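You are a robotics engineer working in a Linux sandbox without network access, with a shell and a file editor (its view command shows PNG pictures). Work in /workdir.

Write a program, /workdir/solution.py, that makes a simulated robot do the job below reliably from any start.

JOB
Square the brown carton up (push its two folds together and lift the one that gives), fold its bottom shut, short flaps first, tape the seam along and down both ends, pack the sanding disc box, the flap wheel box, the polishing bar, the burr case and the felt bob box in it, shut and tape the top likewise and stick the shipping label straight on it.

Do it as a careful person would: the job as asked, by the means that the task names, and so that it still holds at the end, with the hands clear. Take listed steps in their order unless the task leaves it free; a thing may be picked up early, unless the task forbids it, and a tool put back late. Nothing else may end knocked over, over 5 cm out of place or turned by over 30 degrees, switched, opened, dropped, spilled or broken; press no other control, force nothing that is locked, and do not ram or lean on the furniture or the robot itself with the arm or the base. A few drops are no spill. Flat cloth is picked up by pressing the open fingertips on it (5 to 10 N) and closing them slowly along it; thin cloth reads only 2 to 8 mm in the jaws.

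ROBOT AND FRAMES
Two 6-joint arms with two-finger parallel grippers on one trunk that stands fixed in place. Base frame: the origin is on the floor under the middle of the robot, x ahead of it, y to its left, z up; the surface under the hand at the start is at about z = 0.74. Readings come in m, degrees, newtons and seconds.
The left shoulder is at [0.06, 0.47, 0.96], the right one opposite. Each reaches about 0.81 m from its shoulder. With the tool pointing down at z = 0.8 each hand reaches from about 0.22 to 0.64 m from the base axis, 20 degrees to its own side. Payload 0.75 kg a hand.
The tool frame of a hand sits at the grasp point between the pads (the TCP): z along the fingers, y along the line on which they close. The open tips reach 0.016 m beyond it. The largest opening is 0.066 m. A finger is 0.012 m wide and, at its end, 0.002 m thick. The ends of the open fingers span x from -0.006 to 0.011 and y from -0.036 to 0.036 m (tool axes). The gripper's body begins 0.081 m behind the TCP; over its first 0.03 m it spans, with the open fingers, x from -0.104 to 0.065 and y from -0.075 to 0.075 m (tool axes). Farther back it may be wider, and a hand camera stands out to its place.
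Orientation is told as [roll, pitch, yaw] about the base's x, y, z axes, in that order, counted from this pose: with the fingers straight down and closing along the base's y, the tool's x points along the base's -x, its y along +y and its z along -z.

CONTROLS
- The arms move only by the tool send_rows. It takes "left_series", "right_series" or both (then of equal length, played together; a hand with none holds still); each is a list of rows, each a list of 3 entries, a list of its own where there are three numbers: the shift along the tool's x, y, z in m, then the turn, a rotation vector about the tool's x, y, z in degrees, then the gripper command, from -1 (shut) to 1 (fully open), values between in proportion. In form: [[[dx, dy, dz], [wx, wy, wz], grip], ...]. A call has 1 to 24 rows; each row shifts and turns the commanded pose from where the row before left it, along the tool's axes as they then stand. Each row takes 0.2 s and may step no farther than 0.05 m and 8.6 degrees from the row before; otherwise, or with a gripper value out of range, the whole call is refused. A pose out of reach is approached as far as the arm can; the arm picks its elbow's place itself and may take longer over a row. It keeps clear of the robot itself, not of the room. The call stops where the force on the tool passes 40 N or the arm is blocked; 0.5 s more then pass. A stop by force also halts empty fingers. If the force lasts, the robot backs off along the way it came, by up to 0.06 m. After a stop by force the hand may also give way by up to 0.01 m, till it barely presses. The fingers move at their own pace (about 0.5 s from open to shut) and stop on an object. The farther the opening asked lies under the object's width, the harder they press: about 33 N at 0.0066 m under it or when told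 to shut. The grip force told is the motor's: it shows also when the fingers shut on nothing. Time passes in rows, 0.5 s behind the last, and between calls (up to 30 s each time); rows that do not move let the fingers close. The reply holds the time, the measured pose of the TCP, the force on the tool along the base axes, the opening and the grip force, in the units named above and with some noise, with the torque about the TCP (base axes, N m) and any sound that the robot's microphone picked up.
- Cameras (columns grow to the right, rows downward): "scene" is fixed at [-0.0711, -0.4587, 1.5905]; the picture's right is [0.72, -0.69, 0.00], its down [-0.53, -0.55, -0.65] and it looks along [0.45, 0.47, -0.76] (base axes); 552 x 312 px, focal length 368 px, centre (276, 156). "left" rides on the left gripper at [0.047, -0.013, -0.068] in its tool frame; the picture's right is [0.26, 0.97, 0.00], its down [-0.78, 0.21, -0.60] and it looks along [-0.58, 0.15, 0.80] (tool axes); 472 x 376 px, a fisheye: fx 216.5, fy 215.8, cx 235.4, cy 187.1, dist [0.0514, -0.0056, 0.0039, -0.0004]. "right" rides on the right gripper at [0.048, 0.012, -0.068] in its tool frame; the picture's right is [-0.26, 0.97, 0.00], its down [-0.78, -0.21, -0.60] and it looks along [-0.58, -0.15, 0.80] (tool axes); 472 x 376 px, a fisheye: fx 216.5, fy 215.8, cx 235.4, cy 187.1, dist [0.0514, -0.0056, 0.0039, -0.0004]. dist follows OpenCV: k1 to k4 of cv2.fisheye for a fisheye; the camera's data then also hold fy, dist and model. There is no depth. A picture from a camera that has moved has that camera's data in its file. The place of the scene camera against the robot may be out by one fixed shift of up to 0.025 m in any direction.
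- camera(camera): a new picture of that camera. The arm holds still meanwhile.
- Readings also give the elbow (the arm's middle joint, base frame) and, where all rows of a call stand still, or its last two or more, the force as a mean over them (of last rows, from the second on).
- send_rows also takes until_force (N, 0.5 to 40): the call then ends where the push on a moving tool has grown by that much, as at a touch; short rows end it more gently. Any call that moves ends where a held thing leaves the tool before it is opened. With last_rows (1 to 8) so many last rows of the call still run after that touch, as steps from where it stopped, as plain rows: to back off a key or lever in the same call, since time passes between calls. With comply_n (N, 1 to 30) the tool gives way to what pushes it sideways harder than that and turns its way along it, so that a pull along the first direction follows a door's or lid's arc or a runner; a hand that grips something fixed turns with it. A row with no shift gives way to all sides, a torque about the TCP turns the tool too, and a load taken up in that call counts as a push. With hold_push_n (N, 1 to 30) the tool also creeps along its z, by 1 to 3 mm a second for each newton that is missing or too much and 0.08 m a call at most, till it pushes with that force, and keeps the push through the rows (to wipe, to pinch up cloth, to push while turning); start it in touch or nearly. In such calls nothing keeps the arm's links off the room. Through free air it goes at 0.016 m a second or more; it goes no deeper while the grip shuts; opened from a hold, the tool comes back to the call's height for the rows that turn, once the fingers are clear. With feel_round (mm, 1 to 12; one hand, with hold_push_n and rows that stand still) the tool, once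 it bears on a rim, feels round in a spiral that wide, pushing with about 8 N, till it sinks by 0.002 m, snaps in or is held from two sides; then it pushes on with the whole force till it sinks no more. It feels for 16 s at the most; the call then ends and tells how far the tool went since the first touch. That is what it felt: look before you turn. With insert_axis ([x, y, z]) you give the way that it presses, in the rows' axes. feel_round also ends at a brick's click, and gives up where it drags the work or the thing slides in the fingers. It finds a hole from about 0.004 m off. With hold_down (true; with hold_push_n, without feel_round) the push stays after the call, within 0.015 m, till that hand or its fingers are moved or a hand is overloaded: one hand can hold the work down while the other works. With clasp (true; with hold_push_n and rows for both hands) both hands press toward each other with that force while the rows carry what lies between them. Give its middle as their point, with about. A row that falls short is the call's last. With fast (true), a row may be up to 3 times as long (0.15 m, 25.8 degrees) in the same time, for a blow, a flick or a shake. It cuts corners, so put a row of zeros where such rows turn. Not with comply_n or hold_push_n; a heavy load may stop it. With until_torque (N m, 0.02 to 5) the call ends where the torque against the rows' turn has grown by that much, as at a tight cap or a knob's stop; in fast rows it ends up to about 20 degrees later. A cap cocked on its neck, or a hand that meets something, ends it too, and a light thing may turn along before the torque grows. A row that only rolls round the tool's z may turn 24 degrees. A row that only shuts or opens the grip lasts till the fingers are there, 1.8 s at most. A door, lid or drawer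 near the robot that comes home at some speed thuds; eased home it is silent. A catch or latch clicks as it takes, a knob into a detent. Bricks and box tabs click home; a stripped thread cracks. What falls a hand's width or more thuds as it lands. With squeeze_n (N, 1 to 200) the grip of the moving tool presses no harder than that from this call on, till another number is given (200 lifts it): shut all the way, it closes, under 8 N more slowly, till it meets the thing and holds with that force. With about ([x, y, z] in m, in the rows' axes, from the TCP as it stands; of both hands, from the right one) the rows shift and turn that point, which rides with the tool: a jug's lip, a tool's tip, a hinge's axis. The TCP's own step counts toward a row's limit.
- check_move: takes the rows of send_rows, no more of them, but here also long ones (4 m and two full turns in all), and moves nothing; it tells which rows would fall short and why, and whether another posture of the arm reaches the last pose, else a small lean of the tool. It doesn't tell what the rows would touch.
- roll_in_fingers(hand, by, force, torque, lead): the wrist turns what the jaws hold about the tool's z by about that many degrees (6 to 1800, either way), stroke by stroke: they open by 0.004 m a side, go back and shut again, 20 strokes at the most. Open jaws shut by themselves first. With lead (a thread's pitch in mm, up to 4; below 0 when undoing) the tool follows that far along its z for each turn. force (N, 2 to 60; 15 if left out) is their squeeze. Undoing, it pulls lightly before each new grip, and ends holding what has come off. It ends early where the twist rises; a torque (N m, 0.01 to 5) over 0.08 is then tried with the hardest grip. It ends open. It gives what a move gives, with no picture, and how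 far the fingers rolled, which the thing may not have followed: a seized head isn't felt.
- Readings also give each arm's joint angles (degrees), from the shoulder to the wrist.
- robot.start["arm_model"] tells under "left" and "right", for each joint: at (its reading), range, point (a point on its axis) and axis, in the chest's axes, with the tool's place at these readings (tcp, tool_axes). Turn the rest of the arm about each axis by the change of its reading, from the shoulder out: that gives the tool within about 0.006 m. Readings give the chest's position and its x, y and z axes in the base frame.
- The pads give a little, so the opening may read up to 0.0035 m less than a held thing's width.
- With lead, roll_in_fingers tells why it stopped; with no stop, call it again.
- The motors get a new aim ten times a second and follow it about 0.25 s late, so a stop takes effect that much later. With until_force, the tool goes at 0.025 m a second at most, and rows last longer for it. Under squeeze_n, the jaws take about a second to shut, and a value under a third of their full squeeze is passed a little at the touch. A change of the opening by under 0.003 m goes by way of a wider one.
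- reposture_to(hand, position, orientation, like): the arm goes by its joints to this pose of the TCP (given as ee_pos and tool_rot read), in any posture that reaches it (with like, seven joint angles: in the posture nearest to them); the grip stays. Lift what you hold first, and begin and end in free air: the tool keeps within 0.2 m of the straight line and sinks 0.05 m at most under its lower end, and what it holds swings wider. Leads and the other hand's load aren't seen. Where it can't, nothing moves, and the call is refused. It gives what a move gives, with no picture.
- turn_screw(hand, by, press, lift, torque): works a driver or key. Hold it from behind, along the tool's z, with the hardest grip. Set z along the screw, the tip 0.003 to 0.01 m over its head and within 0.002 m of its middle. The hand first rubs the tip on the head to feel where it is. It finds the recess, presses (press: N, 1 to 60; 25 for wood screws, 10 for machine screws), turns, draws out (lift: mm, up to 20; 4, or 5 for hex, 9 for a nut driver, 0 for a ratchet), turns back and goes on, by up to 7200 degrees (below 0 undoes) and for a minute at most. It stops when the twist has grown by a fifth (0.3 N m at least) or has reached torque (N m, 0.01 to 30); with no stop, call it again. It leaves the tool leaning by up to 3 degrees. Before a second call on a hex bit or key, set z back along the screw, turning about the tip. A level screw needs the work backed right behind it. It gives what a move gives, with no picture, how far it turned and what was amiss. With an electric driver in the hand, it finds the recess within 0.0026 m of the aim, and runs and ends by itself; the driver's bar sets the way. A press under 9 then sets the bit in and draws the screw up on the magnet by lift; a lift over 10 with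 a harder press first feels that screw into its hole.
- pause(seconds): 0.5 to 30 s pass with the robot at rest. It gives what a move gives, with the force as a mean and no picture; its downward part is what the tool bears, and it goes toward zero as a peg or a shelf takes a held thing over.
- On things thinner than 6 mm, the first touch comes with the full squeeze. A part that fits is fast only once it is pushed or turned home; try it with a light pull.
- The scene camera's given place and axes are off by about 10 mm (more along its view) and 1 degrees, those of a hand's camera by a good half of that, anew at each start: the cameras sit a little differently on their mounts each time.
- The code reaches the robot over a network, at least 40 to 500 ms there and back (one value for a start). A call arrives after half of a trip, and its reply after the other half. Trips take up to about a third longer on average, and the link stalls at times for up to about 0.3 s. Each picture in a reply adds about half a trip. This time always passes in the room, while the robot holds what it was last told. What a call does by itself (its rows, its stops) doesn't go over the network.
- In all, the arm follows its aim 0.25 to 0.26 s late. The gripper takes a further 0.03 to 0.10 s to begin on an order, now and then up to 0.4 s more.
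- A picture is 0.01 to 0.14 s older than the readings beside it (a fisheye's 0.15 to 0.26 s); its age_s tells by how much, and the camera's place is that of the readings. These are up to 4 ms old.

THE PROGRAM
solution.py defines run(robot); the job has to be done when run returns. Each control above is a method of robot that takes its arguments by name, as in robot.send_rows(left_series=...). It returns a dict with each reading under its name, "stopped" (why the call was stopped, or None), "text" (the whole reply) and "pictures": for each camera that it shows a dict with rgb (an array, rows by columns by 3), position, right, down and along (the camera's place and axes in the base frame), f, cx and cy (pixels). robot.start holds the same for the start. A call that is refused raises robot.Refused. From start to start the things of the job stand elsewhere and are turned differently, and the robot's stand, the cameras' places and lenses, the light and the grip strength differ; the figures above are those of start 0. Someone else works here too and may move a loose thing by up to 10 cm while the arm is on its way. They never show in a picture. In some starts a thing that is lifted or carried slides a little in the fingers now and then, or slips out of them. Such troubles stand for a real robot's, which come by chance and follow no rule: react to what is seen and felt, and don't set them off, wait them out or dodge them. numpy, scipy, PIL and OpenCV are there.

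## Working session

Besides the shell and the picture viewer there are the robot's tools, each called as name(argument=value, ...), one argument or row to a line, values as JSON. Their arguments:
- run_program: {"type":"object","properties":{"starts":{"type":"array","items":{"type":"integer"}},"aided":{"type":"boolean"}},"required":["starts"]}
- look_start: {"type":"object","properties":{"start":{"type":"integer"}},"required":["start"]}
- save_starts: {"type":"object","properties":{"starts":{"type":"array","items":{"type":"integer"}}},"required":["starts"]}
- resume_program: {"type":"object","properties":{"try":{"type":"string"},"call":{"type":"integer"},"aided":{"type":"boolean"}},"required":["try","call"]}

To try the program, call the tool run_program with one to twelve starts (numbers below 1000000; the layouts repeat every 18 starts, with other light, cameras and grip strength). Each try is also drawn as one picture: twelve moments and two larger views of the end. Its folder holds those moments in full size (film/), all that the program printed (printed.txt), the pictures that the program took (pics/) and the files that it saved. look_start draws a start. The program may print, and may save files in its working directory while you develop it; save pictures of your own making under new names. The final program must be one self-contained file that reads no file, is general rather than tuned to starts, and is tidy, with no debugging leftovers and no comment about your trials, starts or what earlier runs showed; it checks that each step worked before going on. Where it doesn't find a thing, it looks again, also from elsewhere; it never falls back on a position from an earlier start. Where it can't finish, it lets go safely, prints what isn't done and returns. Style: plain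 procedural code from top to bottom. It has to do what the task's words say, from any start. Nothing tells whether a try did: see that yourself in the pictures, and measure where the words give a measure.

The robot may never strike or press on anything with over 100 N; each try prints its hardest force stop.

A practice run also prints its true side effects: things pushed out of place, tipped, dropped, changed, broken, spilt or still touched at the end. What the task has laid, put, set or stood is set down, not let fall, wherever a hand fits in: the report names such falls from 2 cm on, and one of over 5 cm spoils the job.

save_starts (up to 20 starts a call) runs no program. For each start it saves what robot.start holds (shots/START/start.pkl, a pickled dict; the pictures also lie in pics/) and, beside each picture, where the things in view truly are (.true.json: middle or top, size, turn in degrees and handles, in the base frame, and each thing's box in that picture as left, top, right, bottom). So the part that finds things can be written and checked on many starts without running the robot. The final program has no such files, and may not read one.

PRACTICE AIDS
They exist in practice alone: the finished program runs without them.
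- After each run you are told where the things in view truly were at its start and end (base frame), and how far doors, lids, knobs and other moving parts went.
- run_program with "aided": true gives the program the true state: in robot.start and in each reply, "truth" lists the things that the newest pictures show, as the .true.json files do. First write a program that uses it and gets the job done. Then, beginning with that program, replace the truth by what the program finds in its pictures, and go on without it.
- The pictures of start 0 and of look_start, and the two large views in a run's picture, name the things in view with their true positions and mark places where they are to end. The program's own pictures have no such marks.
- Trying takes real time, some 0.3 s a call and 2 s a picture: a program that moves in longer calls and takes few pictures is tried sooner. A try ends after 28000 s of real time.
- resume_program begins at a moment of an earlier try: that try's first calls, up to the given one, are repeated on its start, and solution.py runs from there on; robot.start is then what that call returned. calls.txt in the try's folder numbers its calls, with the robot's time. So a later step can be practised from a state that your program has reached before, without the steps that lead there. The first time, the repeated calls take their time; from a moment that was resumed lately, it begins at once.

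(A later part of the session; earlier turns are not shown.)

```bash
cd /workdir && cat src/c_survey.py
```

```text
# ---------------------------------------------------------------- calibration

ERROR_SPREAD = np.r_[1.5, 0.5, 0.5, 3, 3, 3, [0.005] * 3, [0.007] * 3, [0.5] * 3]    # joints, stand, camera mount


def spot_flat_carton(views):
    proofs = [evidence(CARTON, view, vec(0.42, 0.03, TABLE), 0.4) for view in views]
    x, cost = best_figures(lambda y: -support(flat_slab(y), proofs), vec(0.4, 0.03, -90),
                           vec(0.22, -0.2, -150), vec(0.62, 0.25, -30), 30)
    if cost > -100:
        raise Trouble('the flat carton is not in sight')
    return x


def varied_postures(hand, target, count):
    """Postures, as unlike each other as can be, in which the hand's camera sees the target."""
    Q = S.random.uniform(LOWEST + 8, HIGHEST - 5, (150000, 6))
    Q[:, 0] = (50 + Q[:, 0] * 0.3) * SIDE[hand]
    T = tool_pose(Q, S.base[hand])
    lens = T[:, :3, 3] + T[:, :3, :3] @ S.mount[hand][:3, 3]
    d = np.einsum('nij,ni->nj', T[:, :3, :3], target - lens)
    ahead, aside = atan(-d[:, 0], d[:, 2]), atan(d[:, 1], norm(d[:, ::2])) + 5 * SIDE[hand]
    Q = Q[(np.abs(norm(d) - 0.32) < 0.1) & (ahead > 0) & (ahead < 45) & (np.abs(aside) < np.where(ahead > 30, 10, 25))
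          & (lens[:, 2] > TABLE + 0.55 * norm(d)) & (np.abs(Q[:, 4]) > 15)]
    Q = Q[gaps(*body(hand, Q, OPEN, load_of()), blocks_but()).min(1) > 0.035]
    chosen = [S.q[hand]]
    for _ in range(count):
        chosen.append(Q[np.min([norm((Q - q) * [2, 2, 1, 1, 1, 0.6]) for q in chosen], axis=0).argmax()])
    for k in range(1, count):
        chosen[k:] = sorted(chosen[k:], key=lambda q: np.abs(q - chosen[k - 1]).max())
    return chosen[1:]


def outline_in(view, flat):
    """The flat carton's outline in a view whose own pose is only roughly known."""
    def shape(x):
        return moved(shifted(x[0], x[1], TABLE + x[3]) @ turned(vec(x[4], x[5], 0)) @ placed(0, 0, x[2], -TABLE), FLAT_BLOCKS)

    proofs = [evidence(CARTON, view, vec(flat[0], flat[1], TABLE), 0.3)]
    x, _ = best_figures(lambda y: -support(flat_slab(y), proofs), flat, flat - [0.06, 0.06, 14], flat + [0.06, 0.06, 14], 12)
    x = np.r_[x, ZERO]
    blocks = shape(fit_edges(CARTON, shape, x, x, vec(0.03, 0.03, 6, 0.02, 4, 4), [view], (16, 10, 6, 3, 2, 2)))
    return match_edges(CARTON, blocks, view, 2) if agreement(CARTON, blocks, [view])[0] > 0.8 else None


def fit_arm_errors(views, flat):
    """Finds the arms' errors for which all views put the flat carton in one place."""
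    matches = [match for match in (outline_in(view, flat) for view in views) if match]

    def errors(x):
        for view in views:
            view.pose = eye(view.hand, view.q, x[4:19] if view.hand == 'left' else x[19:])
        return edge_errors(flat_carton(x), matches) + x[3]

    x = guess = np.r_[flat, np.zeros(31)]
    for tolerance in (8, 2, 0.6, 0.6):
        x = improve(errors, x, guess, np.r_[0.05, 0.05, 10, 0.3, ERROR_SPREAD, ERROR_SPREAD], tolerance)
    if (np.abs(errors(x)) < 1.5).mean() < 0.88 or len(matches) < 0.7 * len(views):
        raise Trouble('the views of the flat carton do not agree')
    for hand, found in zip(HANDS, (x[4:19], x[19:])):
        S.q[hand] = S.q[hand] + (found - S.errors[hand])[:6]
        S.errors[hand], S.base[hand] = found, SHOULDER[hand] + found[6:9]
    return x[:3]


def calibrate():
    """Looks at the flat carton in many postures, to learn how the joints misread and how the cameras sit."""
    views = []
    for y in (0.2, 0.45):
        go_open({hand: shifted(0.34, -y * SIDE[hand], 1.0) @ pointing(0, 90) for hand in HANDS})
        views += [take_view(hand) for hand in HANDS]
    flat = spot_flat_carton(views[:2])
    for hand in HANDS:
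        rest(OTHER[hand])
        for q in varied_postures(hand, vec(flat[0], flat[1], TABLE), 11):
            travel({hand: q})
            views.append(take_view(hand))
    believe(changed(FLAT, slice(3), fit_arm_errors(views, flat)))
    return views


# ---------------------------------------------------------------- finding things

def viewpoint(target, azimuth, elevation, distance):
    """The tool pose in which the hand's camera sees the target from there, just clear of the fingers."""
    return shifted(target) @ pointing(azimuth, elevation) @ shifted(0, 0, -distance) @ turned(EY, 14) @ shifted(-0.047, 0, 0.068)


def look(target, hands, elevation, distance, turn=0):
    """Views of the target from about the side of each hand's shoulder, turned round it by that much."""
    goals = {hand: meant(hand) for hand in HANDS if hand not in hands}
    for hand in hands:
        tried = []
        for a, e, d in grid([-30, -15, 0, 15, 30], [-15, 0, 15], [0, 0.06]):
            goals[hand] = viewpoint(target, bearing(hand, target) + turn + a, elevation + e, distance + d)
            traces = trace([beat(**{name: act(T, OPEN) for name, T in goals.items()})])
            tried.append((strain(traces, blocks_but(), loads=S.load) + 0.02 * norm([a / 20, e / 15, d / 0.06]), goals[hand]))
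        goals[hand] = min(tried, key=lambda t: t[0])[1]
    go_open({hand: goals[hand] for hand in hands})
    return [take_view(hand) for hand in hands]


def patches(it, view):
    """Places on the bench where the view shows the thing's colours at about its size."""
    mask = cv2.morphologyEx(np.isin(view.kind, it.colours).astype(np.uint8), cv2.MORPH_CLOSE, np.ones((3, 3)))
    _, _, stats, pixels = cv2.connectedComponentsWithStats(cv2.morphologyEx(mask, cv2.MORPH_OPEN, np.ones((5, 5))))
    places = on_level(view, pixels[1:], it.level)
    areas = stats[1:, 4] * (norm(places - view.pose[:3, 3]) / S.lens[view.hand]['f']) ** 2
    return places[(areas > 0.0008) & (areas < 0.02) & (np.abs(places[:, 0] - 0.5) < 0.33) & (np.abs(places[:, 1] - 0.03) < 0.66)]


def refine(it, x, views):
    """The thing's pose near x, y and yaw, and a score that is 0 where the views do not bear it out."""
    def shape(y):
        return moved(placed(*y, it.level), it.shape)

    x = fit_edges(it, shape, x, x, vec(0.006, 0.006, 5), views, (7, 4, 3, 2))
    share, length = agreement(it, shape(x), views)
    return placed(*x, it.level), length * share ** 6 if share > 0.75 and length > 0.08 else 0


def locate(it, views):
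    """The pose in which the thing's shape fits the views, or None."""
    taken = blocks_but(it.name, 'carton', 'unseen', 'wall')
    seen = [(place, view) for view in views for place in patches(it, view) if gaps(place[None], 0, taken).min() > 0.005]
    fits = [(None, 0)]
    while seen and len(fits) < 6:
        group = max(([(p, view) for p, view in seen if norm(p - place) < 0.04] for place, _ in seen), key=len)
        place = np.median([p for p, _ in group], axis=0)
        seen = [(p, view) for p, view in seen if norm(p - place) >= 0.04]
        near = sorted((view for _, view in group), key=lambda view: norm(view.pose[:3, 3] - place))[:5]
        proofs = [evidence(it, view, place, norm(corners_of(it.shape)).max() + 0.03) for view in near]
        x, span = np.r_[place[:2], 0], vec(0.035, 0.035, it.turns / 2)
        x, _ = best_figures(lambda y: -support(moved(placed(*y, it.level), it.shape), proofs), x, x - span, x + span, 20)
        fits.append(refine(it, x, near))
    return max(fits, key=lambda fit: fit[1])[0]


def note_place(it, pose):
    S.pose[it.name], S.blocks[it.name] = pose, moved(pose, it.hull)


def search_for(it):
    """Looks all over the bench."""
    for x, y, _ in grid([0.36, 0.56], [-0.42, 0.45, 0.2, -0.2], [0]):
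        hand = 'left' if y > 0 else 'right'
        rest(OTHER[hand])
        pose = locate(it, look(vec(x, y, TABLE), [hand], 65, 0.32))
        if pose is not None:
            return note_place(it, pose)
    raise Trouble('the %s is not to be found' % it.name)


def review(views):
    """Notes loose things that the views show to have been moved, and tells whether there are any."""
    changes = 0
    for it in ITEMS + [GUN]:
        pose = locate(it, views) if it.name in S.blocks and it.name not in S.packed else None
        if pose is not None and 0.015 < norm((pose - S.pose[it.name])[:3, 3]) < 0.13:
            note_place(it, pose)
            changes += 1
    return changes > 0


def find(it, hand):
    """Takes a close look at a thing where it was last seen, and searches for it if it is gone."""
    for turn in (0, 25, -25, 0, 25):
        place = S.pose[it.name][:3, 3]
        target = apply(S.pose[it.name], -0.04 * EX) if it is GUN else place
        pose = locate(it, look(target, [hand], 70, 0.3 if it is GUN else 0.22, turn))
        if pose is not None:
            note_place(it, pose)
            if norm(pose[:3, 3] - place) < 0.03:
                return pose
        elif turn > 0:
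            search_for(it)
    raise Trouble('the %s is not to be made out' % it.name)


def map_bench(views):
    """Finds the bench's near edge, the wall at its left end and the foot of the leaflet that stands at the back."""
    def votes(xs, ys):
        kinds = np.array([sample(view.kind, project(view, grid(xs, ys, [TABLE]))) for view in views]).reshape(-1, len(xs), len(ys))
        return (kinds == BENCH).sum(0), np.isin(kinds, [GREY, WHITE]).sum(0)

    ys = np.arange(0.57, 0.8, 0.005)
    bench, pale = votes(np.arange(0.33, 0.7, 0.02), ys)
    S.blocks['wall'] = [wall_at(ys[np.argmax((bench - 2 * pale).sum(0).cumsum())] - 0.003)]
    xs, ys = np.arange(0.12, 0.95, 0.005), np.arange(-0.35, 0.45, 0.02)
    bench, pale = votes(xs, ys)
    S.edge = xs[np.argmax((bench > pale + 1).mean(1) > 0.15)]
    covered = ndimage.binary_opening((pale > 8 * bench) & (xs > S.edge + 0.2)[:, None], np.ones((20, 10)))
    feet = vec(*[(xs[column.argmax()], y) for column, y in zip(covered.T, ys) if column.any()])
    if len(feet):
        slope = np.median(feet[6:, 0] - feet[:-6, 0]) / 0.12
        foot = placed(*np.median(feet, axis=0), -atan(slope, 1))
        S.blocks['leaflet'] = [(foot @ turned(EY, 26) @ shifted(0.05, 0, 0.15), vec(0.06, 0.23 + abs(np.ptp(feet[:, 1]) / 2 - 0.2), 0.16))]


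def mask_fingers(hand, views):
    """What is dark in most of a camera's views is its own open fingers."""
    views = [view for view in views if view.hand == hand]
    S.fingers[hand] = ndimage.binary_dilation(np.mean([view.kind == DARK for view in views], axis=0) > 0.7, iterations=4)
    for view in views:
        view.kind[S.fingers[hand]] = HIDDEN


def survey():
    """Calibrates both arms and finds everything on the bench."""
    for hand in HANDS:
        set_up_camera(hand)
        reposture(hand, S.q[hand])
    views = insist(calibrate)
    for hand in HANDS:
        mask_fingers(hand, views)
    map_bench(views)
    for it in [GUN, LABEL] + ITEMS:
        pose = locate(it, views)
        if pose is None:
            search_for(it)
        else:
            note_place(it, pose)
    del S.blocks['unseen']


def believe(*boxes):
    """The carton stands in one of these ways, most likely in the first."""
    S.boxes, S.box, S.blocks['carton'] = boxes, boxes[0], [carton_hull(box) for box in boxes]


def work(script, outcome, later=()):
    """Carries out a script that should leave the carton like outcome."""
    try:
        carry_out(script, later)
    finally:
        believe(outcome, S.box)


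def fit_carton(guess, views, proofs):
    """The carton's figures near the guess that suit the views best, and how well they do."""
    def lack(box):
        return 0.05 * np.abs(box - guess)[SHEAR:].sum() - support(carton_blocks(box), proofs)

    x, taped = guess, guess[LOWER].mean() > 45
    span = vec(0.11, 0.11, 30, 45 if guess[ROLL] and not taped else 12, *np.zeros(9))
    for share in (1, 0.2):
        x, _ = best_figures(lack, x, x - share * span, np.minimum(x + share * span, changed(x + 99, SHEAR, 88.5)), 12)
        for k in () if guess[ROLL] else (6, 7, 4, 5):
            x = min((changed(x, k, angle) for angle in [guess[k], *range(-60, 91, 6)]), key=lack)
    flaps = 0.1 if x[SHEAR] > 80 else 1
    spread = vec(0.01, 0.01, 4, 4 * flaps, *[6 * flaps] * 4, *[0 if taped else 2 * flaps] * 4, 0)
    x = fit_edges(CARTON, carton_blocks, x, x, spread, views, (8, 5, 3, 2))
    return x, -lack(x)


def see_carton():
    """Finds out how the carton stands now."""
    for turn, elevation, enough in ((0, 42, 0.85), (25, 55, 0.8), (-25, 55, 0.75), (10, 65, 0.7)):
        centre = level_frame(S.box)[:3, 3]
        views = S.views = look(centre, HANDS, elevation, 0.34, turn)
        review(views)
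        proofs = [evidence(CARTON, view, centre, 0.3, 4000) for view in views]
        box, _ = max((fit_carton(guess, views, proofs) for guess in S.boxes), key=lambda fit: fit[1])
        share, length = agreement(CARTON, carton_blocks(box), views)
        if share > enough and length > 0.4:
            return believe(box)
        if share > 0.5:
            believe(box, *S.boxes)
    raise Trouble('the carton is not to be made out')


# ---------------------------------------------------------------- trying again

def back_off():
    """Takes the hands off whatever they touch."""
    wait(1.5)
    for hand in HANDS:
        if has_lost_load(hand):
            let_go(hand, 0)
        for rise in (0.07, 0.03):
            T = shifted(0, 0, rise) @ meant(hand) @ shifted(0, 0, -0.03)
            try:
                perform([beat(0.006, **{hand: act(between(meant(hand), T, [0.2])[0], S.opening[hand])}),
                         beat(0.015, **{hand: act(T, S.opening[hand])})])
                break
            except Trouble:
                continue
        reposture(hand, S.q[hand])


def insist(action, *arguments, tries=3):
    for left in reversed(range(tries)):
        try:
            return action(*arguments)
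        except Trouble:
            back_off()
            if not left:
                raise


def work_until(done, action, *arguments, tries=3):
    """Works on the carton and looks at it, until it is as it should be."""
    for _ in range(tries):
        try:
            action(*arguments)
        except Trouble:
            back_off()
        see_carton()
        if done():
            return
    raise Trouble('the carton does not take the shape that it should')
```

```bash
cd /workdir && cat src/b_vision.py
```

```text
# ---------------------------------------------------------------- seeing

DARK, BENCH, GREY, WHITE, CARD, ORANGE, YELLOW, RED, GREEN, BLUE, HIDDEN = range(11)
CORNERS = grid([-1, 1], [-1, 1], [-1, 1])
EDGES = np.array([(a, b) for a in CORNERS for b in CORNERS if (b >= a).all() and (b - a).sum() == 2])


def tints(rgb):
    """How much warmer and how much greener than grey the pixels are."""
    r, g, b = np.moveaxis(np.log(rgb + 6), -1, 0)
    return r - b, g - (r + b) / 2


def camera_pose(picture):
    u, _, vt = np.linalg.svd(np.column_stack([picture['right'], picture['down'], picture['along']]))
    T = shifted(picture['position'])
    T[:3, :3] = u @ vt
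    return T


def bent(angle, lens):
    return angle * np.polyval(np.r_[lens['dist'][::-1], 1], angle ** 2)


def set_up_camera(hand):
    """The camera's mount, and a white balance that gives the blue bench a standard colour."""
    start = S.robot.start
    picture, model = start['pictures'][hand], start['arm_model'][hand]
    tool = shifted(np.add(model['tcp'], start['chest position']))
    tool[:3, :3] = np.transpose(model['tool_axes'])
    mount = inverse(tool) @ camera_pose(picture)
    S.mount[hand] = shifted(mount[:3, 3]) @ turned(rotation_of(mount))
    S.lens[hand] = {key: picture[key] for key in ('f', 'fy', 'cx', 'cy', 'dist')}


def balance(rgb):
    warm, green = tints(rgb)
    bench = (warm < -0.12) & (warm > -0.55) & (np.abs(green) < 0.07) & (rgb[..., 2] > 60)
    if not bench.any():
        return np.ones(3)
    bench &= np.abs(warm - np.percentile(warm[bench], 30)) < 0.06
    return vec(100, 118, 140) / np.median(rgb[bench], axis=0)


def eye(hand, q, errors):
    """The true pose of a hand's camera at these joint readings."""
    tool = tool_pose(q + errors[:6], SHOULDER[hand] + errors[6:9])
    return tool @ shifted(errors[9:12]) @ S.mount[hand] @ turned(errors[12:15])


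def take_view(hand):
    picture = S.robot.camera(camera=hand)['pictures'][hand]
    rgb = cv2.GaussianBlur(picture['rgb'].astype(np.float32), (0, 0), 0.8)
    if hand not in S.gain:
        S.gain[hand] = balance(rgb).astype(np.float32)
    rgb *= S.gain[hand]
    (warm, green), bright = tints(rgb), rgb.max(-1)
    kind = np.select([bright < 28, green < -0.22, (green > 0.33) & (warm > 0.8), green > 0.3, warm < -0.68, warm > 0.85,
                      warm > 0.28, bright < 75, warm < -0.19, rgb.min(-1) > 150],
                     [DARK, RED, YELLOW, GREEN, BLUE, ORANGE, CARD, DARK, BENCH, WHITE], GREY).astype(np.uint8)
    for printed in (BLUE, WHITE):
        kind[cv2.morphologyEx((kind == printed).astype(np.uint8), cv2.MORPH_CLOSE, np.ones((9, 9))) > 0] = printed
    kind[S.fingers.get(hand, False)] = HIDDEN
    q = joints_for(hand, shifted(S.base[hand] - SHOULDER[hand]) @ camera_pose(picture) @ inverse(S.mount[hand]),
                   np.sign(S.q[hand][4]))
    return SimpleNamespace(hand=hand, rgb=rgb, kind=kind, q=q, pose=eye(hand, q, S.errors[hand]))


def project(view, points):
    lens = S.lens[view.hand]
    p = (points - view.pose[:3, 3]) @ view.pose[:3, :3]
    aside = norm(p[..., :2]) + 1e-12
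    scale = bent(np.minimum(np.arctan2(aside, p[..., 2]), 1.8), lens) / aside
    return p[..., :2] * scale[..., None] * [lens['f'], lens['fy']] + [lens['cx'], lens['cy']]


def rays(view, pixels):
    lens = S.lens[view.hand]
    p = (pixels - vec(lens['cx'], lens['cy'])) / [lens['f'], lens['fy']]
    angles = np.linspace(0, 1.8, 300)
    angle = np.interp(norm(p), bent(angles, lens), angles)[..., None]
    return np.concatenate([unit(p) * np.sin(angle), np.cos(angle)], -1) @ view.pose[:3, :3].T


def on_level(view, pixels, z):
    """Where the rays of these pixels come down to height z."""
    d = rays(view, pixels)
    return view.pose[:3, 3] + d * ((z - view.pose[2, 3]) / np.minimum(d[..., 2:], -1e-3))


def sample(image, pixels, order=0):
    return ndimage.map_coordinates(image, [pixels[..., 1], pixels[..., 0]], order=order, cval=HIDDEN)


def depths(blocks, origin, directions):
    """How far each ray runs before it meets one of the blocks."""
    out = np.full(len(directions), np.inf)
    for T, half in blocks:
        slope = 1 / (T[:3, :3].T @ directions.T + 1e-12)
        middle, span = ((T[:3, 3] - origin) @ T[:3, :3])[:, None] * slope, half[:, None] * np.abs(slope)
        enter, leave = (middle - span).max(0), (middle + span).min(0)
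        out = np.where((enter < leave) & (enter > 0), np.minimum(out, enter), out)
    return out


def points_on(blocks, which, local):
    T = np.array([T for T, _ in blocks])[which]
    return np.einsum('nij,nj->ni', T[:, :3, :3], local) + T[:, :3, 3]


def silhouette(blocks, view, pitch):
    """Points on the outline of the blocks as the view sees it: their block, place on it, pixel and outward normal."""
    which, local, ahead = [], [], []
    for k, (_, half) in enumerate(blocks):
        for a, b in EDGES * half:
            count = round(norm(b - a) / pitch)
            which += [k] * count
            local.append(a + (b - a) * (np.arange(count)[:, None] + 0.5) / max(count, 1))
            ahead.append(local[-1] + unit(b - a) * 0.001)
    which, local, origin = np.array(which), np.vstack(local), view.pose[:3, 3]
    points, ahead = points_on(blocks, which, local), points_on(blocks, which, np.vstack(ahead))
    aside = unit(np.cross(ahead - points, points - origin))
    free = [np.isinf(depths(blocks, origin, points + aside * d - origin)) for d in (1e-5, 0.005, -1e-5, -0.005)]
    side = 1.0 * (free[0] & free[1]) - (free[2] & free[3])
    keep = side != 0
    pixels = project(view, points[keep])
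    normals = unit(project(view, ahead[keep]) - pixels)[:, ::-1] * [1, -1]
    outward = project(view, (points + aside * side[:, None] * 0.001)[keep]) - pixels
    return which[keep], local[keep], pixels, normals * np.sign((normals * outward).sum(1))[:, None]


def match_edges(thing, blocks, view, reach):
    """Pairs points of the outline with the nearest place where the thing's colours give way to the background."""
    which, local, pixels, normals = silhouette(blocks, view, thing.pitch)
    offsets = np.arange(-reach - 3, reach + 3.01, 0.25)
    across = pixels[:, None] + normals[:, None] * offsets[:, None]
    kind = sample(view.kind, across)
    inside, outside = np.isin(kind, thing.colours), np.isin(kind, thing.ground)
    rgb = np.stack([sample(view.rgb[..., c], across, 1) for c in range(3)], -1)
    rgb -= thing.shading * rgb.mean(-1, keepdims=True)
    strength = norm(rgb[:, 15:-9] - rgb[:, 9:-15]) * inside[:, 2:-22] * outside[:, 24:]
    offsets = offsets[12:-12]
    peak = offsets[(strength / (1 + (offsets / (reach + 3)) ** 2)).argmax(1)]
    weights = strength ** 4 * (np.abs(offsets - peak[:, None]) <= 1.5)
    found = strength.max(1) > 5
    offset = (weights @ offsets)[found] / weights.sum(1)[found]
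    return SimpleNamespace(view=view, which=which[found], local=local[found], normals=normals[found],
                           pixels=pixels[found] + normals[found] * offset[:, None])


def edge_errors(blocks, matches):
    return np.concatenate([((project(m.view, points_on(blocks, m.which, m.local)) - m.pixels) * m.normals).sum(1) for m in matches])


def improve(errors, x, guess, spread, tolerance):
    """A few steps of robust least squares from x, which is believed to lie within spread of guess."""
    free = np.flatnonzero(spread)
    now = errors(x)
    J = np.column_stack([(errors(x + 0.001 * spread[i] * np.eye(len(x))[i]) - now) / 0.001 for i in free])
    step = np.zeros(len(free))
    for _ in range(6):
        weights = 0.3 / (1 + ((now + J @ step) / tolerance) ** 2) / max(1, tolerance) ** 2
        step = -np.linalg.solve(J.T * weights @ J + np.eye(len(free)), J.T @ (weights * now) + (x - guess)[free] / spread[free])
    x = x.copy()
    x[free] += step * spread[free]
    return x


def fit_edges(thing, shape, x, guess, spread, views, reaches=(10, 6, 3, 2)):
    """The figures x for which the outline of the blocks shape(x) lies best on the edges in the views."""
    for reach in reaches:
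        matches = [match_edges(thing, shape(x), view, reach) for view in views]
        x = improve(lambda y: edge_errors(shape(y), matches), x, guess, spread, reach / 3)
    return x


def evidence(thing, view, centre, radius, count=1200):
    """Rays of a view that pass near centre, each with +1 where it shows the thing and -1 where the background."""
    towards = centre - view.pose[:3, 3]
    step = max(1, int(400 * min(1.0, radius / norm(towards)) / math.sqrt(count)))
    kind = view.kind[::step, ::step]
    votes = 1.0 * np.isin(kind, thing.colours) - np.isin(kind, thing.ground)
    directions = rays(view, np.argwhere(votes)[:, ::-1] * step)
    near = (norm(np.cross(directions, towards)) < radius) & (directions @ towards > 0)
    return view.pose[:3, 3], directions[near], votes[votes != 0][near]


def support(blocks, proofs):
    return sum(votes[np.isfinite(depths(blocks, origin, directions))].sum() for origin, directions, votes in proofs)


def agreement(thing, blocks, views):
    """The share of the outline that the views bear out, of what they show of it, and that length in metres."""
    good = bad = 0
    for view in views:
        _, _, pixels, normals = silhouette(blocks, view, thing.pitch)
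        inner, outer = sample(view.kind, pixels - 3 * normals), sample(view.kind, pixels + 3.5 * normals)
        good += (np.isin(inner, thing.colours) & np.isin(outer, thing.ground)).sum()
        bad += (np.isin(inner, thing.ground) | np.isin(outer, thing.colours)).sum()
    return good / max(1, good + bad), good * thing.pitch


# ---------------------------------------------------------------- the things

def block(centre, size, yaw=0):
    """A block from its centre and size in millimetres."""
    return shifted(vec(*centre) / 1000) @ turned(UP, yaw), vec(*size) / 2000


def moved(T, blocks):
    return [(T @ pose, half) for pose, half in blocks]


def corners_of(blocks):
    return np.vstack([apply(T, CORNERS * half) for T, half in blocks])


def thing(name, colours, ground, shape=(), level=0.0, hull=(), turns=180, pitch=0.005, shading=0.85):
    """Shape is what shows in its colours, hull what the hands must keep clear of, level its origin's height."""
    return SimpleNamespace(name=name, colours=colours, ground=ground, shape=shape, level=TABLE + level, hull=hull or shape,
                           turns=turns, pitch=pitch, shading=shading)


def item(name, colours, size, slot, ground=(BENCH, CARD), shading=0.85):
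    it = thing(name, colours, ground, [block(ZERO, size)], size[2] / 2000, shading=shading)
    it.size, it.slot = vec(*size) / 1000, vec(*slot) / 1000
    return it


ITEMS = [item('sanding disc box', [RED], (56, 56, 38), (75, 36)),
         item('flap wheel box', [YELLOW], (90, 46, 36), (-55, -40)),
         item('polishing bar', [GREEN], (100, 36, 26), (50, -42)),
         item('burr case', [BLUE], (80, 45, 22), (-1, 37)),
         item('felt bob box', [WHITE, GREY], (54, 44, 34), (-76, 38), shading=0.6)]
LABEL = thing('label', [WHITE], [DARK, BENCH, GREY], [block(ZERO, (90, 60, 0.2))], 0.075,
              [block((38, 0, -38), (118, 120, 75))], shading=0)
GUN = thing('tape gun', [RED, ORANGE], [BENCH, GREY, WHITE],
            [block(ZERO, (104, 20.7, 48), a) for a in np.arange(0, 180, 22.5)] + [block((-124.5, -27, -2), (127, 19.4, 31))], 0.03,
            [block(ZERO, (106, 60, 60), a) for a in (30, 90, 150)]
            + [block((60, -35, 0), (116, 76, 60)), block((-120, -27, -7), (142, 20, 46))], turns=360)
CARTON = thing('carton', [CARD], [BENCH, GREY, WHITE], pitch=0.008)
HALF_LENGTH, HALF_WIDTH, BOARD = 0.11, 0.075, 0.0035
LONG_HINGE, SHORT_HINGE, LONG_FLAP, SHORT_FLAP = 0.0485, 0.044, 0.0753, 0.0772
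LID, FLOOR = LONG_HINGE + BOARD, 0.001 - SHORT_HINGE

# The carton's figures: x, y, yaw, how far it is out of square, the angles of its upper and lower flaps,
# and its roll: 90 when it lies with the upper flaps toward the robot.
SHEAR, UPPER, SHORT, LONG, LOWER, ROLL = 3, slice(4, 8), slice(4, 6), slice(6, 8), slice(8, 12), 12


def wall_frames(shear):
    """For the walls at +x, -x, +y and -y: a frame on the middle of the inner face, with y pointing out of the carton."""
    end = shifted(HALF_LENGTH, 0, 0) @ turned(UP, -90 - shear)
    side = shifted(HALF_WIDTH * sin(shear), HALF_WIDTH * cos(shear), 0)
    return [end, turned(UP, 180) @ end, side, turned(UP, 180) @ side]


def level_frame(box):
    """An upright frame at the carton's middle."""
    standing = LID if box[LOWER].mean() > 45 else LONG_HINGE + LONG_FLAP
    return placed(*box[:3], TABLE + (BOARD + HALF_WIDTH * cos(box[SHEAR]) if box[ROLL] else standing))


def carton_blocks(box):
    """Walls and flaps. The flaps' angles count inward from straight, in the order of the walls."""
    pose, blocks = level_frame(box) @ turned(EX, box[ROLL]), []
    for k, wall in enumerate(wall_frames(box[SHEAR])):
        half, hinge, length = (HALF_WIDTH, SHORT_HINGE, SHORT_FLAP) if k < 2 else (HALF_LENGTH, LONG_HINGE, LONG_FLAP)
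        blocks.append((pose @ wall @ shifted(0, BOARD / 2, 0), vec(half, BOARD / 2, hinge)))
        for end, angle in ((1, box[UPPER][k]), (-1, box[LOWER][k])):
            flap = pose @ wall @ shifted(0, 0, end * hinge) @ turned(EX, end * angle) @ shifted(0, BOARD / 2, end * length / 2)
            blocks.append((flap, vec(half - 0.003, BOARD / 2, length / 2)))
    return blocks


def carton_hull(box):
    T = level_frame(box)
    points = apply(inverse(T), corners_of(carton_blocks(box)))
    return T @ shifted((points.max(0) + points.min(0)) / 2), (points.max(0) - points.min(0)) / 2


def changed(box, part, values):
    box = box.copy()
    box[part] = values
    return box


FLAT = vec(0, 0, 0, 88, *np.zeros(8), 90)
FLAT_BLOCKS = carton_blocks(FLAT)


def flat_carton(x):
    return moved(placed(x[0], x[1], x[2], 0), FLAT_BLOCKS)


def flat_slab(x):
    return [(placed(x[0], x[1], x[2], TABLE + 0.007), vec(0.185, 0.123, 0.004))]
```

```bash
cd /workdir && cat src/f_pack.py src/g_label.py; cat dev/harness.py | head -150
```

```text
# ---------------------------------------------------------------- packing

def grasp_of(it, crosswise, pitch, along):
    """A way to hold an item: its size as it lies in the fingers, and the tool's pose in its frame."""
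    size = it.size[[1, 0, 2]] if crosswise else it.size
    pads = shifted(along, 0, size[2] / 2 - min(0.009, size[2] - 0.016))
    return SimpleNamespace(turn=90 * crosswise, size=size, pads=pads,
                           hold=pads @ pointing(0, 90 - pitch) @ shifted(-0.0025, 0, -0.007))


def picking(it, hand, grasp, turn, roll):
    """Comes down on an item. Under a rolled hand, the item tips to the fingers as they shut."""
    T = S.pose[it.name] @ turned(UP, grasp.turn + turn) @ grasp.pads @ turned(EX, roll) @ inverse(grasp.pads) @ grasp.hold
    wide = min(OPEN, grasp.size[1] + 0.018)
    T = shifted(0, 0, max(0, TABLE + 0.002 - apply(T, grid([0.0025], [-wide / 2, wide / 2], [TIP]))[:, 2].min())) @ T
    back = unit(S.pose[it.name][:3, :3] @ turned(UP, grasp.turn + turn)[:3, :3] @ -grasp.hold[:3, 2] - T[:3, 2])
    return [beat(step, **{hand: act(shifted(back * way) @ T, opening)})
            for way, opening, step in ((0.08, OPEN, 0.03), (0.04, wide, 0.012), (0, wide, 0.008))]


def placing(slot, hand, grasp, turn, roll, tilt):
    """Sets an item down on its inner edge, with the hand leaning toward the carton's middle."""
    carton, edge = level_frame(S.box), grasp.size / 2 * [np.sign(tilt), -np.sign(slot[1]), -1]
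    T = (carton @ shifted(slot + edge) @ turned(EX, np.sign(slot[1]) * roll) @ turned(EY, tilt) @ shifted(-edge)
         @ turned(UP, turn) @ grasp.hold)
    inward, loose = carton[:3, :3] @ (slot * [-0.1, -0.15, 0]), grasp.size[1] + 0.007
    ways = [(inward + 0.19 * UP, 0, 0), (inward + 0.055 * UP, 0, 0.018), (0.04 * UP, 0, 0.007), (ZERO, 0, 0.005),
            (inward + 0.03 * UP, loose, 0.005), (inward + 0.17 * UP, loose, 0.025)]
    return [beat(step, **{hand: act(shifted(way) @ T, opening)}) for way, opening, step in ways]


def hand_for(it):
    return 'left' if S.pose[it.name][1, 3] > 0 else 'right'


def slot_of(it, mirror):
    return np.r_[it.slot * mirror, FLOOR + it.size[2] / 2]


def packing_plan(it, slot):
    """The best grasp on an item, with scripts to pick it up and to set it in its slot."""
    hand, around = hand_for(it), blocks_but(it.name)
    walls = [(T @ shifted(0, 0.02, 0), half + [0, 0.02, 0]) for k, (T, half) in enumerate(carton_blocks(S.box)) if k % 3 < 2]
    within = walls + [b for name in S.packed for b in S.blocks[name]]
    plan = SimpleNamespace(cost=np.inf)
    for along, crosswise, pitch in itertools.product((0, -0.011, 0.011), range(1 + (it.size[0] < 0.058)), range(-32, 41, 8)):
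        grasp = grasp_of(it, crosswise, pitch, along)
        cost, pick = easiest(partial(picking, it, hand, grasp), [(0, 180), (0, -9, 9, -18, 18)], [0, 0.1], around)
        cost += 30 * abs(along) + 30 * grasp.size[1]
        if cost < plan.cost:
            more, place = easiest(partial(placing, slot, hand, grasp), [(0, 180), (15, 21), (0, -12, 12)], [0, 0.02, 0.06], within)
            if cost + more < plan.cost:
                plan = SimpleNamespace(cost=cost + more, grasp=grasp, reaching=pick, placing=place)
    return plan


def in_carton(it, hand, slot):
    """Looks into the carton, and notes the item as packed if it lies there."""
    carton = level_frame(S.box)
    view, = look(apply(carton, slot * [0.5, 0.5, 0]), [hand], 80, 0.27)
    others = [kind for kind in range(HIDDEN) if kind not in (*it.colours, DARK, WHITE)]
    origin, directions, votes = evidence(thing(it.name, it.colours, others), view, carton[:3, 3], 0.15, 8000)
    walls = [b for k, b in enumerate(carton_blocks(S.box)) if k % 3 < 2]
    free = depths(walls, origin, directions) > (TABLE + 0.045 - origin[2]) / directions[:, 2]
    proofs = [(origin, directions[free], votes[free])]
    x, lack = best_figures(lambda y: -support(moved(carton @ placed(*y, slot[2]), it.shape), proofs),
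                           slot * [1, 1, 0], [-0.095, -0.06, -90], [0.095, 0.06, 90], 25)
    if lack > -25:
        return False
    note_place(it, carton @ placed(*x, slot[2]))
    S.packed.append(it.name)
    return True


def pack_item(it, slot):
    hand = hand_for(it)
    rest(OTHER[hand])
    if it.name not in S.blocks:
        see_carton()
        if in_carton(it, hand, slot):
            return
        find(it, hand)
        return pack_item(it, slot)
    plan = hover_over(it, hand, lambda: packing_plan(it, slot))
    carry_out(plan.reaching)
    lifting = [beat(0.008, **{hand: act(shifted(0, 0, z) @ meant(hand))}) for z in (0, 0.02, 0.07)]
    grip(hand, it, plan.grasp.size[1], 20)
    take_up(hand, it, load_of(apply(inverse(plan.grasp.hold), CORNERS * plan.grasp.size / 2), 1))
    try:
        perform(lifting[1:])
        carry_out(plan.placing[:4])
    except Trouble:
        back_off()
        if S.load[hand].weight:
            carry_out(lifting[::-1])
            let_go(hand, OPEN)
            note_place(it, S.pose[it.name])
        raise
    let_go(hand, plan.grasp.size[1] + 0.007)
    perform(plan.placing[4:])
    if not in_carton(it, hand, slot):
        raise Trouble('the %s is not in the carton' % it.name)


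def reaching_in():
    """Stands for the packing when a place for the carton is chosen: each hand upright over its middle."""
    return [job([beat(**{hand: touch(vec(0, 0, z), pointing(90 + 90 * SIDE[hand], 90))}) for z in (-0.03, 0.15)]) for hand in HANDS]


def pack():
    mirror = min(CORNERS[::2, :2], key=lambda signs: sum(packing_plan(it, slot_of(it, signs)).cost for it in ITEMS))
    for it in ITEMS:
        insist(pack_item, it, slot_of(it, mirror), tries=5)
        see_carton()
    for it in ITEMS:
        del S.blocks[it.name]


# ---------------------------------------------------------------- the label

LABEL_PLACE = shifted(0, HALF_WIDTH / 2, LID)
LOOSE_LABEL = thing('label', [WHITE, GREY], [BENCH, CARD, ORANGE], shading=0.3)


def pinch(style, x, z, opening=0.0):
    """The left hand on the label's free end, moved by x and z in the label's frame."""
    skew, pitch, roll = style
    return touch(vec(x - 0.032, 0, z), pointing(skew, pitch, math.copysign(90, roll)), opening)


def peeling(style):
    return [beat(left=pinch(style, -0.05, 0.03, 0.026)), beat(0.01, left=pinch(style, -0.028, 0, 0.026)),
            beat(0.006, left=pinch(style, 0, 0, 0.026)), beat(rows=5, left=pinch(style, 0, 0)),
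            beat(0.004, left=pinch(style, -0.014, 0.01)), beat(0.005, left=pinch(style, -0.034, 0.03)),
            beat(0.01, left=pinch(style, -0.06, 0.09))]


def sticking(style, slip=np.eye(4)):
    """The right hand pins the label down while the left lets go, and then dabs it on all along."""
    def finger(x, z, force=0):
        return touch(vec(x, 0, z), pointing(107, 55), 0, -force * UP, x=0.0085)

    def held(x, z, opening=0.0):
        return act(shifted(x, 0, z) @ inverse(slip) @ pinch(style, 0, 0).pose, opening)

    script = [beat(left=held(0.008, 0.07), right=finger(0.06, 0.09)), beat(0.01, left=held(0.008, 0.045)),
              beat(0.005, left=held(0, 0.009), right=finger(0.025, 0.04)), beat(0.006, right=finger(0.025, 0)),
              beat(rows=3, right=finger(0.025, -0.001, 6)), beat(rows=4, left=held(0, 0.011, 0.01)),
              beat(0.004, left=held(-0.03, 0.011, 0.01)), beat(left=held(-0.08, 0.07, 0.01))]
    for x in (0.025, 0.039, 0.012, 0, -0.013, -0.026, -0.039):
        script += [beat(0.015, right=finger(x, 0.012)), beat(0.005, right=finger(x, -0.001)),
                   beat(rows=3, right=finger(x, -0.001, 7)), beat(0.005, right=finger(x, 0.012))]
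    return script + [beat(right=finger(0, 0.07))]


def label_near(T, views, sag):
    """Where the label is in the frame T, give or take how far its free end may sag."""
    def shape(x):
        return moved(T @ placed(*x[:3], 0) @ shifted(-0.032, 0, 0) @ turned(EY, x[3]) @ shifted(0.032, 0, 0), LABEL.shape)

    proofs = [evidence(LOOSE_LABEL, view, T[:3, 3], 0.09, 2500) for view in views]
    x, _ = best_figures(lambda y: -support(shape(y), proofs), np.zeros(4), [-0.03, -0.03, -40, 0], [0.03, 0.03, 40, sag], 20)
    x = fit_edges(LOOSE_LABEL, shape, x, x, vec(0.005, 0.005, 5, sag / 4), views, (5, 3, 2))
    share, length = agreement(LOOSE_LABEL, shape(x), views)
    if share < 0.7 or length < 0.1:
        raise Trouble('the label is not where it should be')
    return placed(*x[:3], 0)


def stick_label():
    rest('right')
    source, place = find(LABEL, 'left'), level_frame(S.box) @ LABEL_PLACE

    def cost(x):
        return (strain(trace(peeling(x)), blocks_but(LABEL.name), source)
                + strain(trace(sticking(x)[:8]), blocks_but('carton'), place) + abs(x[0]) / 25 + abs(x[1] - 22) / 15)

    style, _ = best_figures(cost, [0, 22, 1], [-30, 20, -1], [30, 36, 1], 12)
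    carry_out(set_at(source, peeling(style)))
    go_to_start(set_at(place, sticking(style)))
    views = look(place[:3, 3] + 0.06 * UP, ['right'], 62, 0.2)
    slip = label_near(measured('left') @ inverse(pinch(style, 0, 0).pose), views, 35)
    carry_out(set_at(place, sticking(style, slip)))
    rest('left')
    if abs(yaw_of(label_near(place, look(place[:3, 3], ['right'], 70, 0.22), 0))) > 5:
        print('The label is not quite straight.')


# ---------------------------------------------------------------- the job

def square_up():
    S.drags = 0
    work_until(lambda: abs(S.box[SHEAR]) < 15, open_carton, tries=6)


def turn_over():
    tip_carton()
    tip_carton(folding_job(SPREADING), folding_job(SHORT_FOLDING), folding_job(long_foldings()), *reaching_in())


STEPS = [('finding the things', survey),
         ('squaring the carton up', square_up),
         ('turning it bottom up', lambda: tip_carton(folding_job(SHORT_FOLDING), folding_job(long_foldings()))),
         ('folding the short bottom flaps', fold_short_flaps),
         ('folding the long bottom flaps', fold_long_flaps),
         ('taping the bottom', tape_seam),
         ('turning it top up', turn_over),
         ('spreading the top flaps', spread_long_flaps),
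         ('packing the five things', pack),
         ('folding the short top flaps', fold_short_flaps),
         ('folding the long top flaps', fold_long_flaps),
         ('taping the top', tape_seam),
         ('sticking the label on', stick_label)]


def finish():
    rest(*HANDS)


def run(robot):
    begin(robot)
    for k, (_, step) in enumerate(STEPS):
        try:
            step()
        except (Trouble, robot.Refused) as trouble:
            print('Stopped, as %s. Not done: %s.' % (trouble, ', '.join(name for name, _ in STEPS[k:])))
            break
    finish()


# ================= dev harness
import pickle, base64, zlib, time, traceback
np.set_printoptions(precision=3, suppress=True, linewidth=220)
LOG, TRUTH, OUTF, N = [], {}, [], [CALL0]
def say(*a):
    if not OUTF: OUTF.append(open('out.txt', 'w'))
    OUTF[0].write('%d t%d ' % (N[0], S.last.get('t', 0)) + ' '.join(map(str, a)) + '\n'); OUTF[0].flush()
class Tap:
    def __init__(s, robot): s.r = robot; s.start = robot.start; s.Refused = robot.Refused
    def __getattr__(s, name):
        def call(**k):
            r = getattr(s.r, name)(**k); N[0] += 1
            d = {a: b for a, b in r.items() if a not in ('pictures', 'text')}
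            d['pictures'] = {c: {a: b for a, b in p.items() if a != 'rgb'} for c, p in r.get('pictures', {}).items()}
            TRUTH.update({t['name']: dict(t, call=N[0]) for t in r.get('truth', [])})
            who = [f.name for f in traceback.extract_stack()]
            LOG.append((name, dict({a: dict(getattr(S, a)) for a in ('q', 'aim', 'way', 'bias', 'push', 'opening')}, call=N[0], who=who[who.index('run'):]), d))
            if r.get('stopped') or 'out of reach' in r.get('text', ''): say('STOP', r.get('stopped'), r['text'][:160].replace('\n', ' '))
            if r.get('heard'): say('heard', r['heard'])
            return r
        return call
def true_box():
    T = {n[13:]: t for n, t in TRUTH.items() if n.startswith('brown carton')}
    if '' not in T or 'back wall' not in T: return ''
    old = lambda t: '?' * (t['call'] < N[0] - 2)
    c = (np.array(T['']['centre']) + T['back wall']['centre']) / 2
    ax = max((t for n, t in T.items() if n.endswith('flap') and n[0] in 'fb'), key=lambda t: t['call'])['axis']
    w = max((T[n] for n in T if n.endswith('wall')), key=lambda t: t['call'])
    s = '(%.1f %.1f %.0f)%s yaw %.1f tilt %s wall %s%s' % (*(c * 1000), old(T['']) or old(T['back wall']), wrap(atan(ax[1], ax[0]) + 70, 180) - 70, T[''].get('tilt'), 180 - w['now'] if 'back' in w['name'] else w['now'], old(w))
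    for end in ('bottom', 'top'):
        s += ' ' + end[0] + '[' + ' '.join('%d%s' % (T[n]['now'], old(T[n])) if n in T else '-' for n in ['%s %s flap' % (k, end) for k in ('right', 'left', 'back', 'front')]) + ']'
    return s
def show_box(b): return '(%.1f %.1f) yaw %.1f wall %.0f up%s low%s roll %d' % (b[0] * 1000, b[1] * 1000, b[2], 90 - b[3], b[UPPER].round().astype(int), b[LOWER].round().astype(int), b[ROLL])
def save_state():
    d = {k: v for k, v in vars(S).items() if k not in ('robot', 'views')}; d['last'] = {k: v for k, v in S.last.items() if k != 'pictures'}
    open('state_%d.pkl' % N[0], 'wb').write(zlib.compress(pickle.dumps(d)))
def caller(): return [f.name for f in traceback.extract_stack() if f.name not in ('work', 'carry_out', 'insist', 'caller', 'wrapped', '<lambda>', 'after_perform', 'perform')][-1]
def after(name, hook):
    f = globals()[name]
    def wrapped(*a, **k):
        t = time.process_time(); r = f(*a, **k); S.cpu = time.process_time() - t; hook(r, *a); return r
    globals()[name] = wrapped
def snap(*cams):
    for c in cams or ['scene']: S.robot.camera(camera=c)
def hands_text(hands): return ' '.join('%s err%s F%s w%.1f' % (h[0], ((measured(h) - meant(h))[:3, 3] * 1000).round().astype(int), np.round(S.last[h + '_ft_force']).astype(int), S.last[h + '_grip_width'] * 1000) for h in hands)
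def gun_text():
    g = TRUTH.get('red tape gun')
    if not g or g['call'] < N[0] or not S.load['right'].weight > 2: return ''
    M = shifted(getattr(S, 'common', ZERO)) @ measured('right'); G = M @ inverse(gun_hold()); d = unit(np.subtract(g['centre'], g['handles'][0]))
    z = unit(G[:3, 2] - d * (G[:3, 2] @ d)); x = turned(z, -10.2)[:3, :3] @ d; y = np.cross(z, x); roller = g['centre'] + .1405 * x - .0505 * y
    B = inverse(shifted(getattr(S, 'common', ZERO)) @ level_frame(S.box)); xb, zb, xg = B[:3, :3] @ x, B[:3, :3] @ z, G[:3, :3].T @ x
    A = shifted(getattr(S, 'common', ZERO)) @ tool_pose(S.aim['right'] + S.errors['right'][:6], S.base['right']) @ inverse(gun_hold())
    mm = lambda p: (p * 1000).round().astype(int)
    return 'roller%s meas%s aim%s lead %.0f tilt %d droop%+.1f pry%+.1f c%s M%s' % (mm(apply(B, roller)), mm(apply(B @ G, ROLLER)), mm(apply(B @ A, ROLLER)), atan(xb[0], -xb[2]), 90 - g.get('tilt', 0),
        atan(-xg[2], xg[0]), atan(xg[1], xg[0]), mm(apply(inverse(G), np.array(g['centre'])) - [-.0355, -.0105, 0]), (G[:3, :3].T @ S.last['right_ft_torque']).round(1))
def after_perform(r, script, *a):
    say('  ', caller(), hands_text(sorted({h for b in script for h in b.acts})), '|', true_box() if len(script) > 1 else '', gun_text())
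    if len(script) > 2 and S.step in SNAP: snap()
def after_note(r, it, pose):
    t = TRUTH.get(it.name)
    if t:
        P = placed(*t['centre'][:2], t['yaw'] + 90 * (it is LABEL), t['centre'][2]) @ shifted(vec(.0355, .0105, 0) * (it is GUN))
    say('   place', it.name, pose[:3, 3], round(yaw_of(pose)), *(['err', ((pose - P)[:3, 3] * 1000).round(1), round(wrap(yaw_of(pose) - yaw_of(P), 90), 1), 'tilt', t.get('tilt')] if t else []))
after('perform', after_perform); after('note_place', after_note)
def note_common():
    T = [TRUTH.get(n) for n in ('brown carton', 'brown carton back wall')]
    if all(t and t['call'] > N[0] - 3 for t in T) and abs(S.box[SHEAR]) < 20: S.common = np.r_[((np.array(T[0]['centre']) + T[1]['centre']) / 2)[:2] - S.box[:2], 0]
after('see_carton', lambda r, *a: (note_common(), say(' SEEN', show_box(S.box), 'cpu %.0f' % S.cpu), TRUTH and say(' TRUE', true_box()), save_state()))
after('calibrate', lambda r: say(' errors', *[S.errors[h][:6].round(1) for h in HANDS], 'bias', *[S.bias[h].round(2) for h in HANDS], '\n SEEN', show_box(S.box), '\n TRUE', true_box()))
after('see_gun_hold', lambda r: say('   hold', ((r - gun_hold())[:3, 3] * 1000).round(), round(atan(r[0, 2], -r[2, 2]), 1), gun_text()))
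after('label_near', lambda r, *a: say('   label', (r[:2, 3] * 1000).round(), round(yaw_of(r), 1), TRUTH.get('shipping label')))
after('is_taped', lambda r: say(' TAPED', r))
after('agreement', lambda r, it, *a: it is CARTON and S.step and say('   agreement %.2f %.2f' % r))
_trouble_init = Trouble.__init__
def _noted(self, *a): _trouble_init(self, *a); say('TROUBLE', *a, [f.name for f in traceback.extract_stack() if f.name != 'wrapped'][-6:-1])
Trouble.__init__ = _noted
def run(robot):
    if RESUME:
        vars(S).update(pickle.loads(zlib.decompress(base64.b64decode(RESUME)))); S.robot = Tap(robot)
    else:
        S.step = 0; S.last = robot.start; begin(Tap(robot)); S.packed = []
    result = 'ok'
    try:
        if 'experiment' in globals(): experiment()
        else:
            for S.step in range(S.step if FIRST is None else FIRST, min(LAST + 1, len(STEPS))):
                save_state(); say('STEP', S.step, STEPS[S.step][0]); STEPS[S.step][1]()
            S.step += 1; save_state()
            if LAST >= len(STEPS): finish()
    except Trouble as e: result = 'FAILED in %d: %s' % (S.step, e)
    except Exception: result = 'CRASH in %d' % S.step; say(traceback.format_exc()[-1200:])
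    say('END', result, 'cpu', round(time.process_time())); print(result)
    pickle.dump(LOG, open('log.pkl', 'wb'))
```

```bash
cd /workdir && grep -n -A40 'STEP 6' runs/053_start3/out.txt | cut -c1-230 | head -40; ls runs/053_start3/film | head -20
```

```text
103:254 t776 STEP 6 turning it top up
104-258 t795    move_carton l err[-2  1  0] F[-1 -1  1] w49.9 r err[-1  0 -1] F[ 2 -1  1] w49.9 |  
105-261 t808    move_carton l err[ 1  1 -1] F[ 6 -4 -2] w49.9 r err[-1  0 -1] F[-2  0 -2] w49.9 | (417.5 1.5 827)? yaw -77.9 tilt 90 wall 89.8 b[89 89 90 90] t[0 0 1 0] 
106-266 t817    agreement 0.88 1.37
107-266 t817  SEEN (349.3 -35.5) yaw -77.9 wall 89 up[90 90 93 92] low[ 0  2  0 -1] roll 0 cpu 3
108-266 t817  TRUE (348.0 -37.5 790) yaw -77.9 tilt 90 wall 89.8 b[89 89 90? 90?] t[0 0 1 0]
109-272 t836    move_carton l err[-2 -2  0] F[-2  2  3] w49.9 r err[1 0 1] F[-3 -2  4] w49.9 |  
110-274 t847    move_carton l err[-1  0 -2] F[ 5 -2 -3] w49.9 r err[-2 -1 -3] F[ 6  3 -3] w49.9 | (297.0 -1.0 818) yaw -88.9 tilt 0 wall 89.8 b[89 89 90? 90?] t[1 1 1 0] 
111-281 t858    agreement 0.91 1.44
112-281 t858  SEEN (368.2 0.1) yaw -88.9 wall 90 up[-1  0 -2 12] low[90 90 90 90] roll 90 cpu 3
113-281 t858  TRUE (297.0 -1.0 818) yaw -88.9 tilt 0 wall 89.8 b[89 89 90 90?] t[1? 1 1 0?]
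114-286 t894    move_carton l err[ 1  0 -1] F[-2  3  3] w49.9 r err[ 0 -1  1] F[-1 -2  3] w49.9 |  
115-288 t903    move_carton l err[ 0  2 -2] F[ 5 -3 -3] w49.9 r err[-3  0 -2] F[ 5  2 -3] w49.9 | (336.5 2.5 888) yaw -91.1 tilt 90 wall 89.8 b[89 89 90 90] t[1 1 1 0?] 
116-295 t918    agreement 0.96 1.54
117-295 t918  SEEN (348.9 2.1) yaw -90.9 wall 89 up[-1  1  5  0] low[90 90 90 90] roll 0 cpu 3
118-295 t918  TRUE (349.0 1.5 864)? yaw -91.1 tilt 90 wall 89.8 b[89 89 90 90] t[1 1 1? 0?]
119-295 t918 STEP 7 spreading the top flaps
120-297 t927    bend l err[ 7  1 18] F[ 4  1 18] w0.0 r err[ 7  3 18] F[ 2 -8 19] w0.0 |  
121-298 t931    bend l err[12 10 -2] F[13  2 20] w0.0 r err[-3 -4 -1] F[-4 -9 20] w0.0 | (377.5 -1.0 862) yaw -68.3 tilt 150 wall 89.7 b[89 89 90 90] t[1? 1 5 4] 
122-300 t935    bend l err[ -3  -1 -11] F[-2  2 -3] w0.0 r err[-4  0 -8] F[ 0  0 -3] w0.0 | (392.5 10.5 845) yaw -63.2 tilt 180 wall 89.8 b[89 89 90 90] t[0 1 5? 1] 
123-303 t940    agreement 0.69 1.05
124-306 t946    place flap wheel box [0.36  0.415 0.758] -12 err [-25.4 -14.4   0. ] -1.2 tilt 0
125-306 t946    agreement 0.81 1.26
126-306 t946  SEEN (331.9 -14.0) yaw -63.2 wall 90 up[19 19  7 -1] low[90 90 90 90] roll 0 cpu 8
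127-306 t946  TRUE (392.5 10.5 845)? yaw -63.2 tilt 180 wall 89.8 b[89 89 90 90] t[0 1 1 1]
128-308 t956    bend l err[ 0 -1  2] F[0 1 7] w0.0 r err[-1 -1 -1] F[1 1 4] w0.0 |  
129-309 t961 TROUBLE a hand has not met what it should ['bend', 'work', 'carry_out', 'perform', 'play']
130-311 t966    back_off l err[-2  0 -2] F[ 0  0 -3] w0.0 | (398.5 25.0 828) yaw -63.2 tilt 167 wall 89.8 b[89? 89 90 90] t[0 1 0 1] 
131-313 t970    back_off r err[-1  1 -1] F[ 0  0 -3] w0.0 | (371.5 13.5 818) yaw -61.9 tilt 180 wall 89.8 b[89? 89 90 90] t[0 1 0 0] 
132-317 t975    agreement 0.67 1.02
133-320 t981    agreement 0.79 1.24
134-323 t990    place felt bob box [ 0.303 -0.424  0.757] 86 err [ 1.2 -0.8  0. ] -3.8 tilt 0
135-323 t990    agreement 0.53 0.80
136-326 t1000    agreement 0.79 1.06
137-326 t1000  SEEN (331.4 -8.6) yaw -62.5 wall 90 up[14 19 -3  3] low[90 90 90 90] roll 0 cpu 23
138-326 t1000  TRUE (371.5 13.5 818) yaw -61.9 tilt 180 wall 89.8 b[89 89 90 90] t[0 1 0 0]
139-328 t1014    bend l err[ 0 -1  3] F[0 1 7] w0.0 r err[ 1 -1  0] F[2 0 4] w0.0 |  
140-329 t1019 TROUBLE a hand has not met what it should ['bend', 'work', 'carry_out', 'perform', 'play']
141-331 t1024    back_off l err[ 0  0 -1] F[ 0  1 -4] w0.0 | (387.0 24.0 822)? yaw -61.9 tilt 163 wall 89.8 b[89 89 89 90] t[0 1 0 0] 
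142-333 t1027    back_off r err[-1  1 -1] F[ 0  0 -3] w0.0 | (357.5 8.5 818)? yaw -60.6 tilt 180 wall 89.8 b[89 89 89 90] t[0 1 0 0] 
00_0s.png
01_45s.png
02_71s.png
03_114s.png
04_146s.png
05_233s.png
06_315s.png
07_454s.png
08_566s.png
09_788s.png
10_936s.png
11_1066s.png
```

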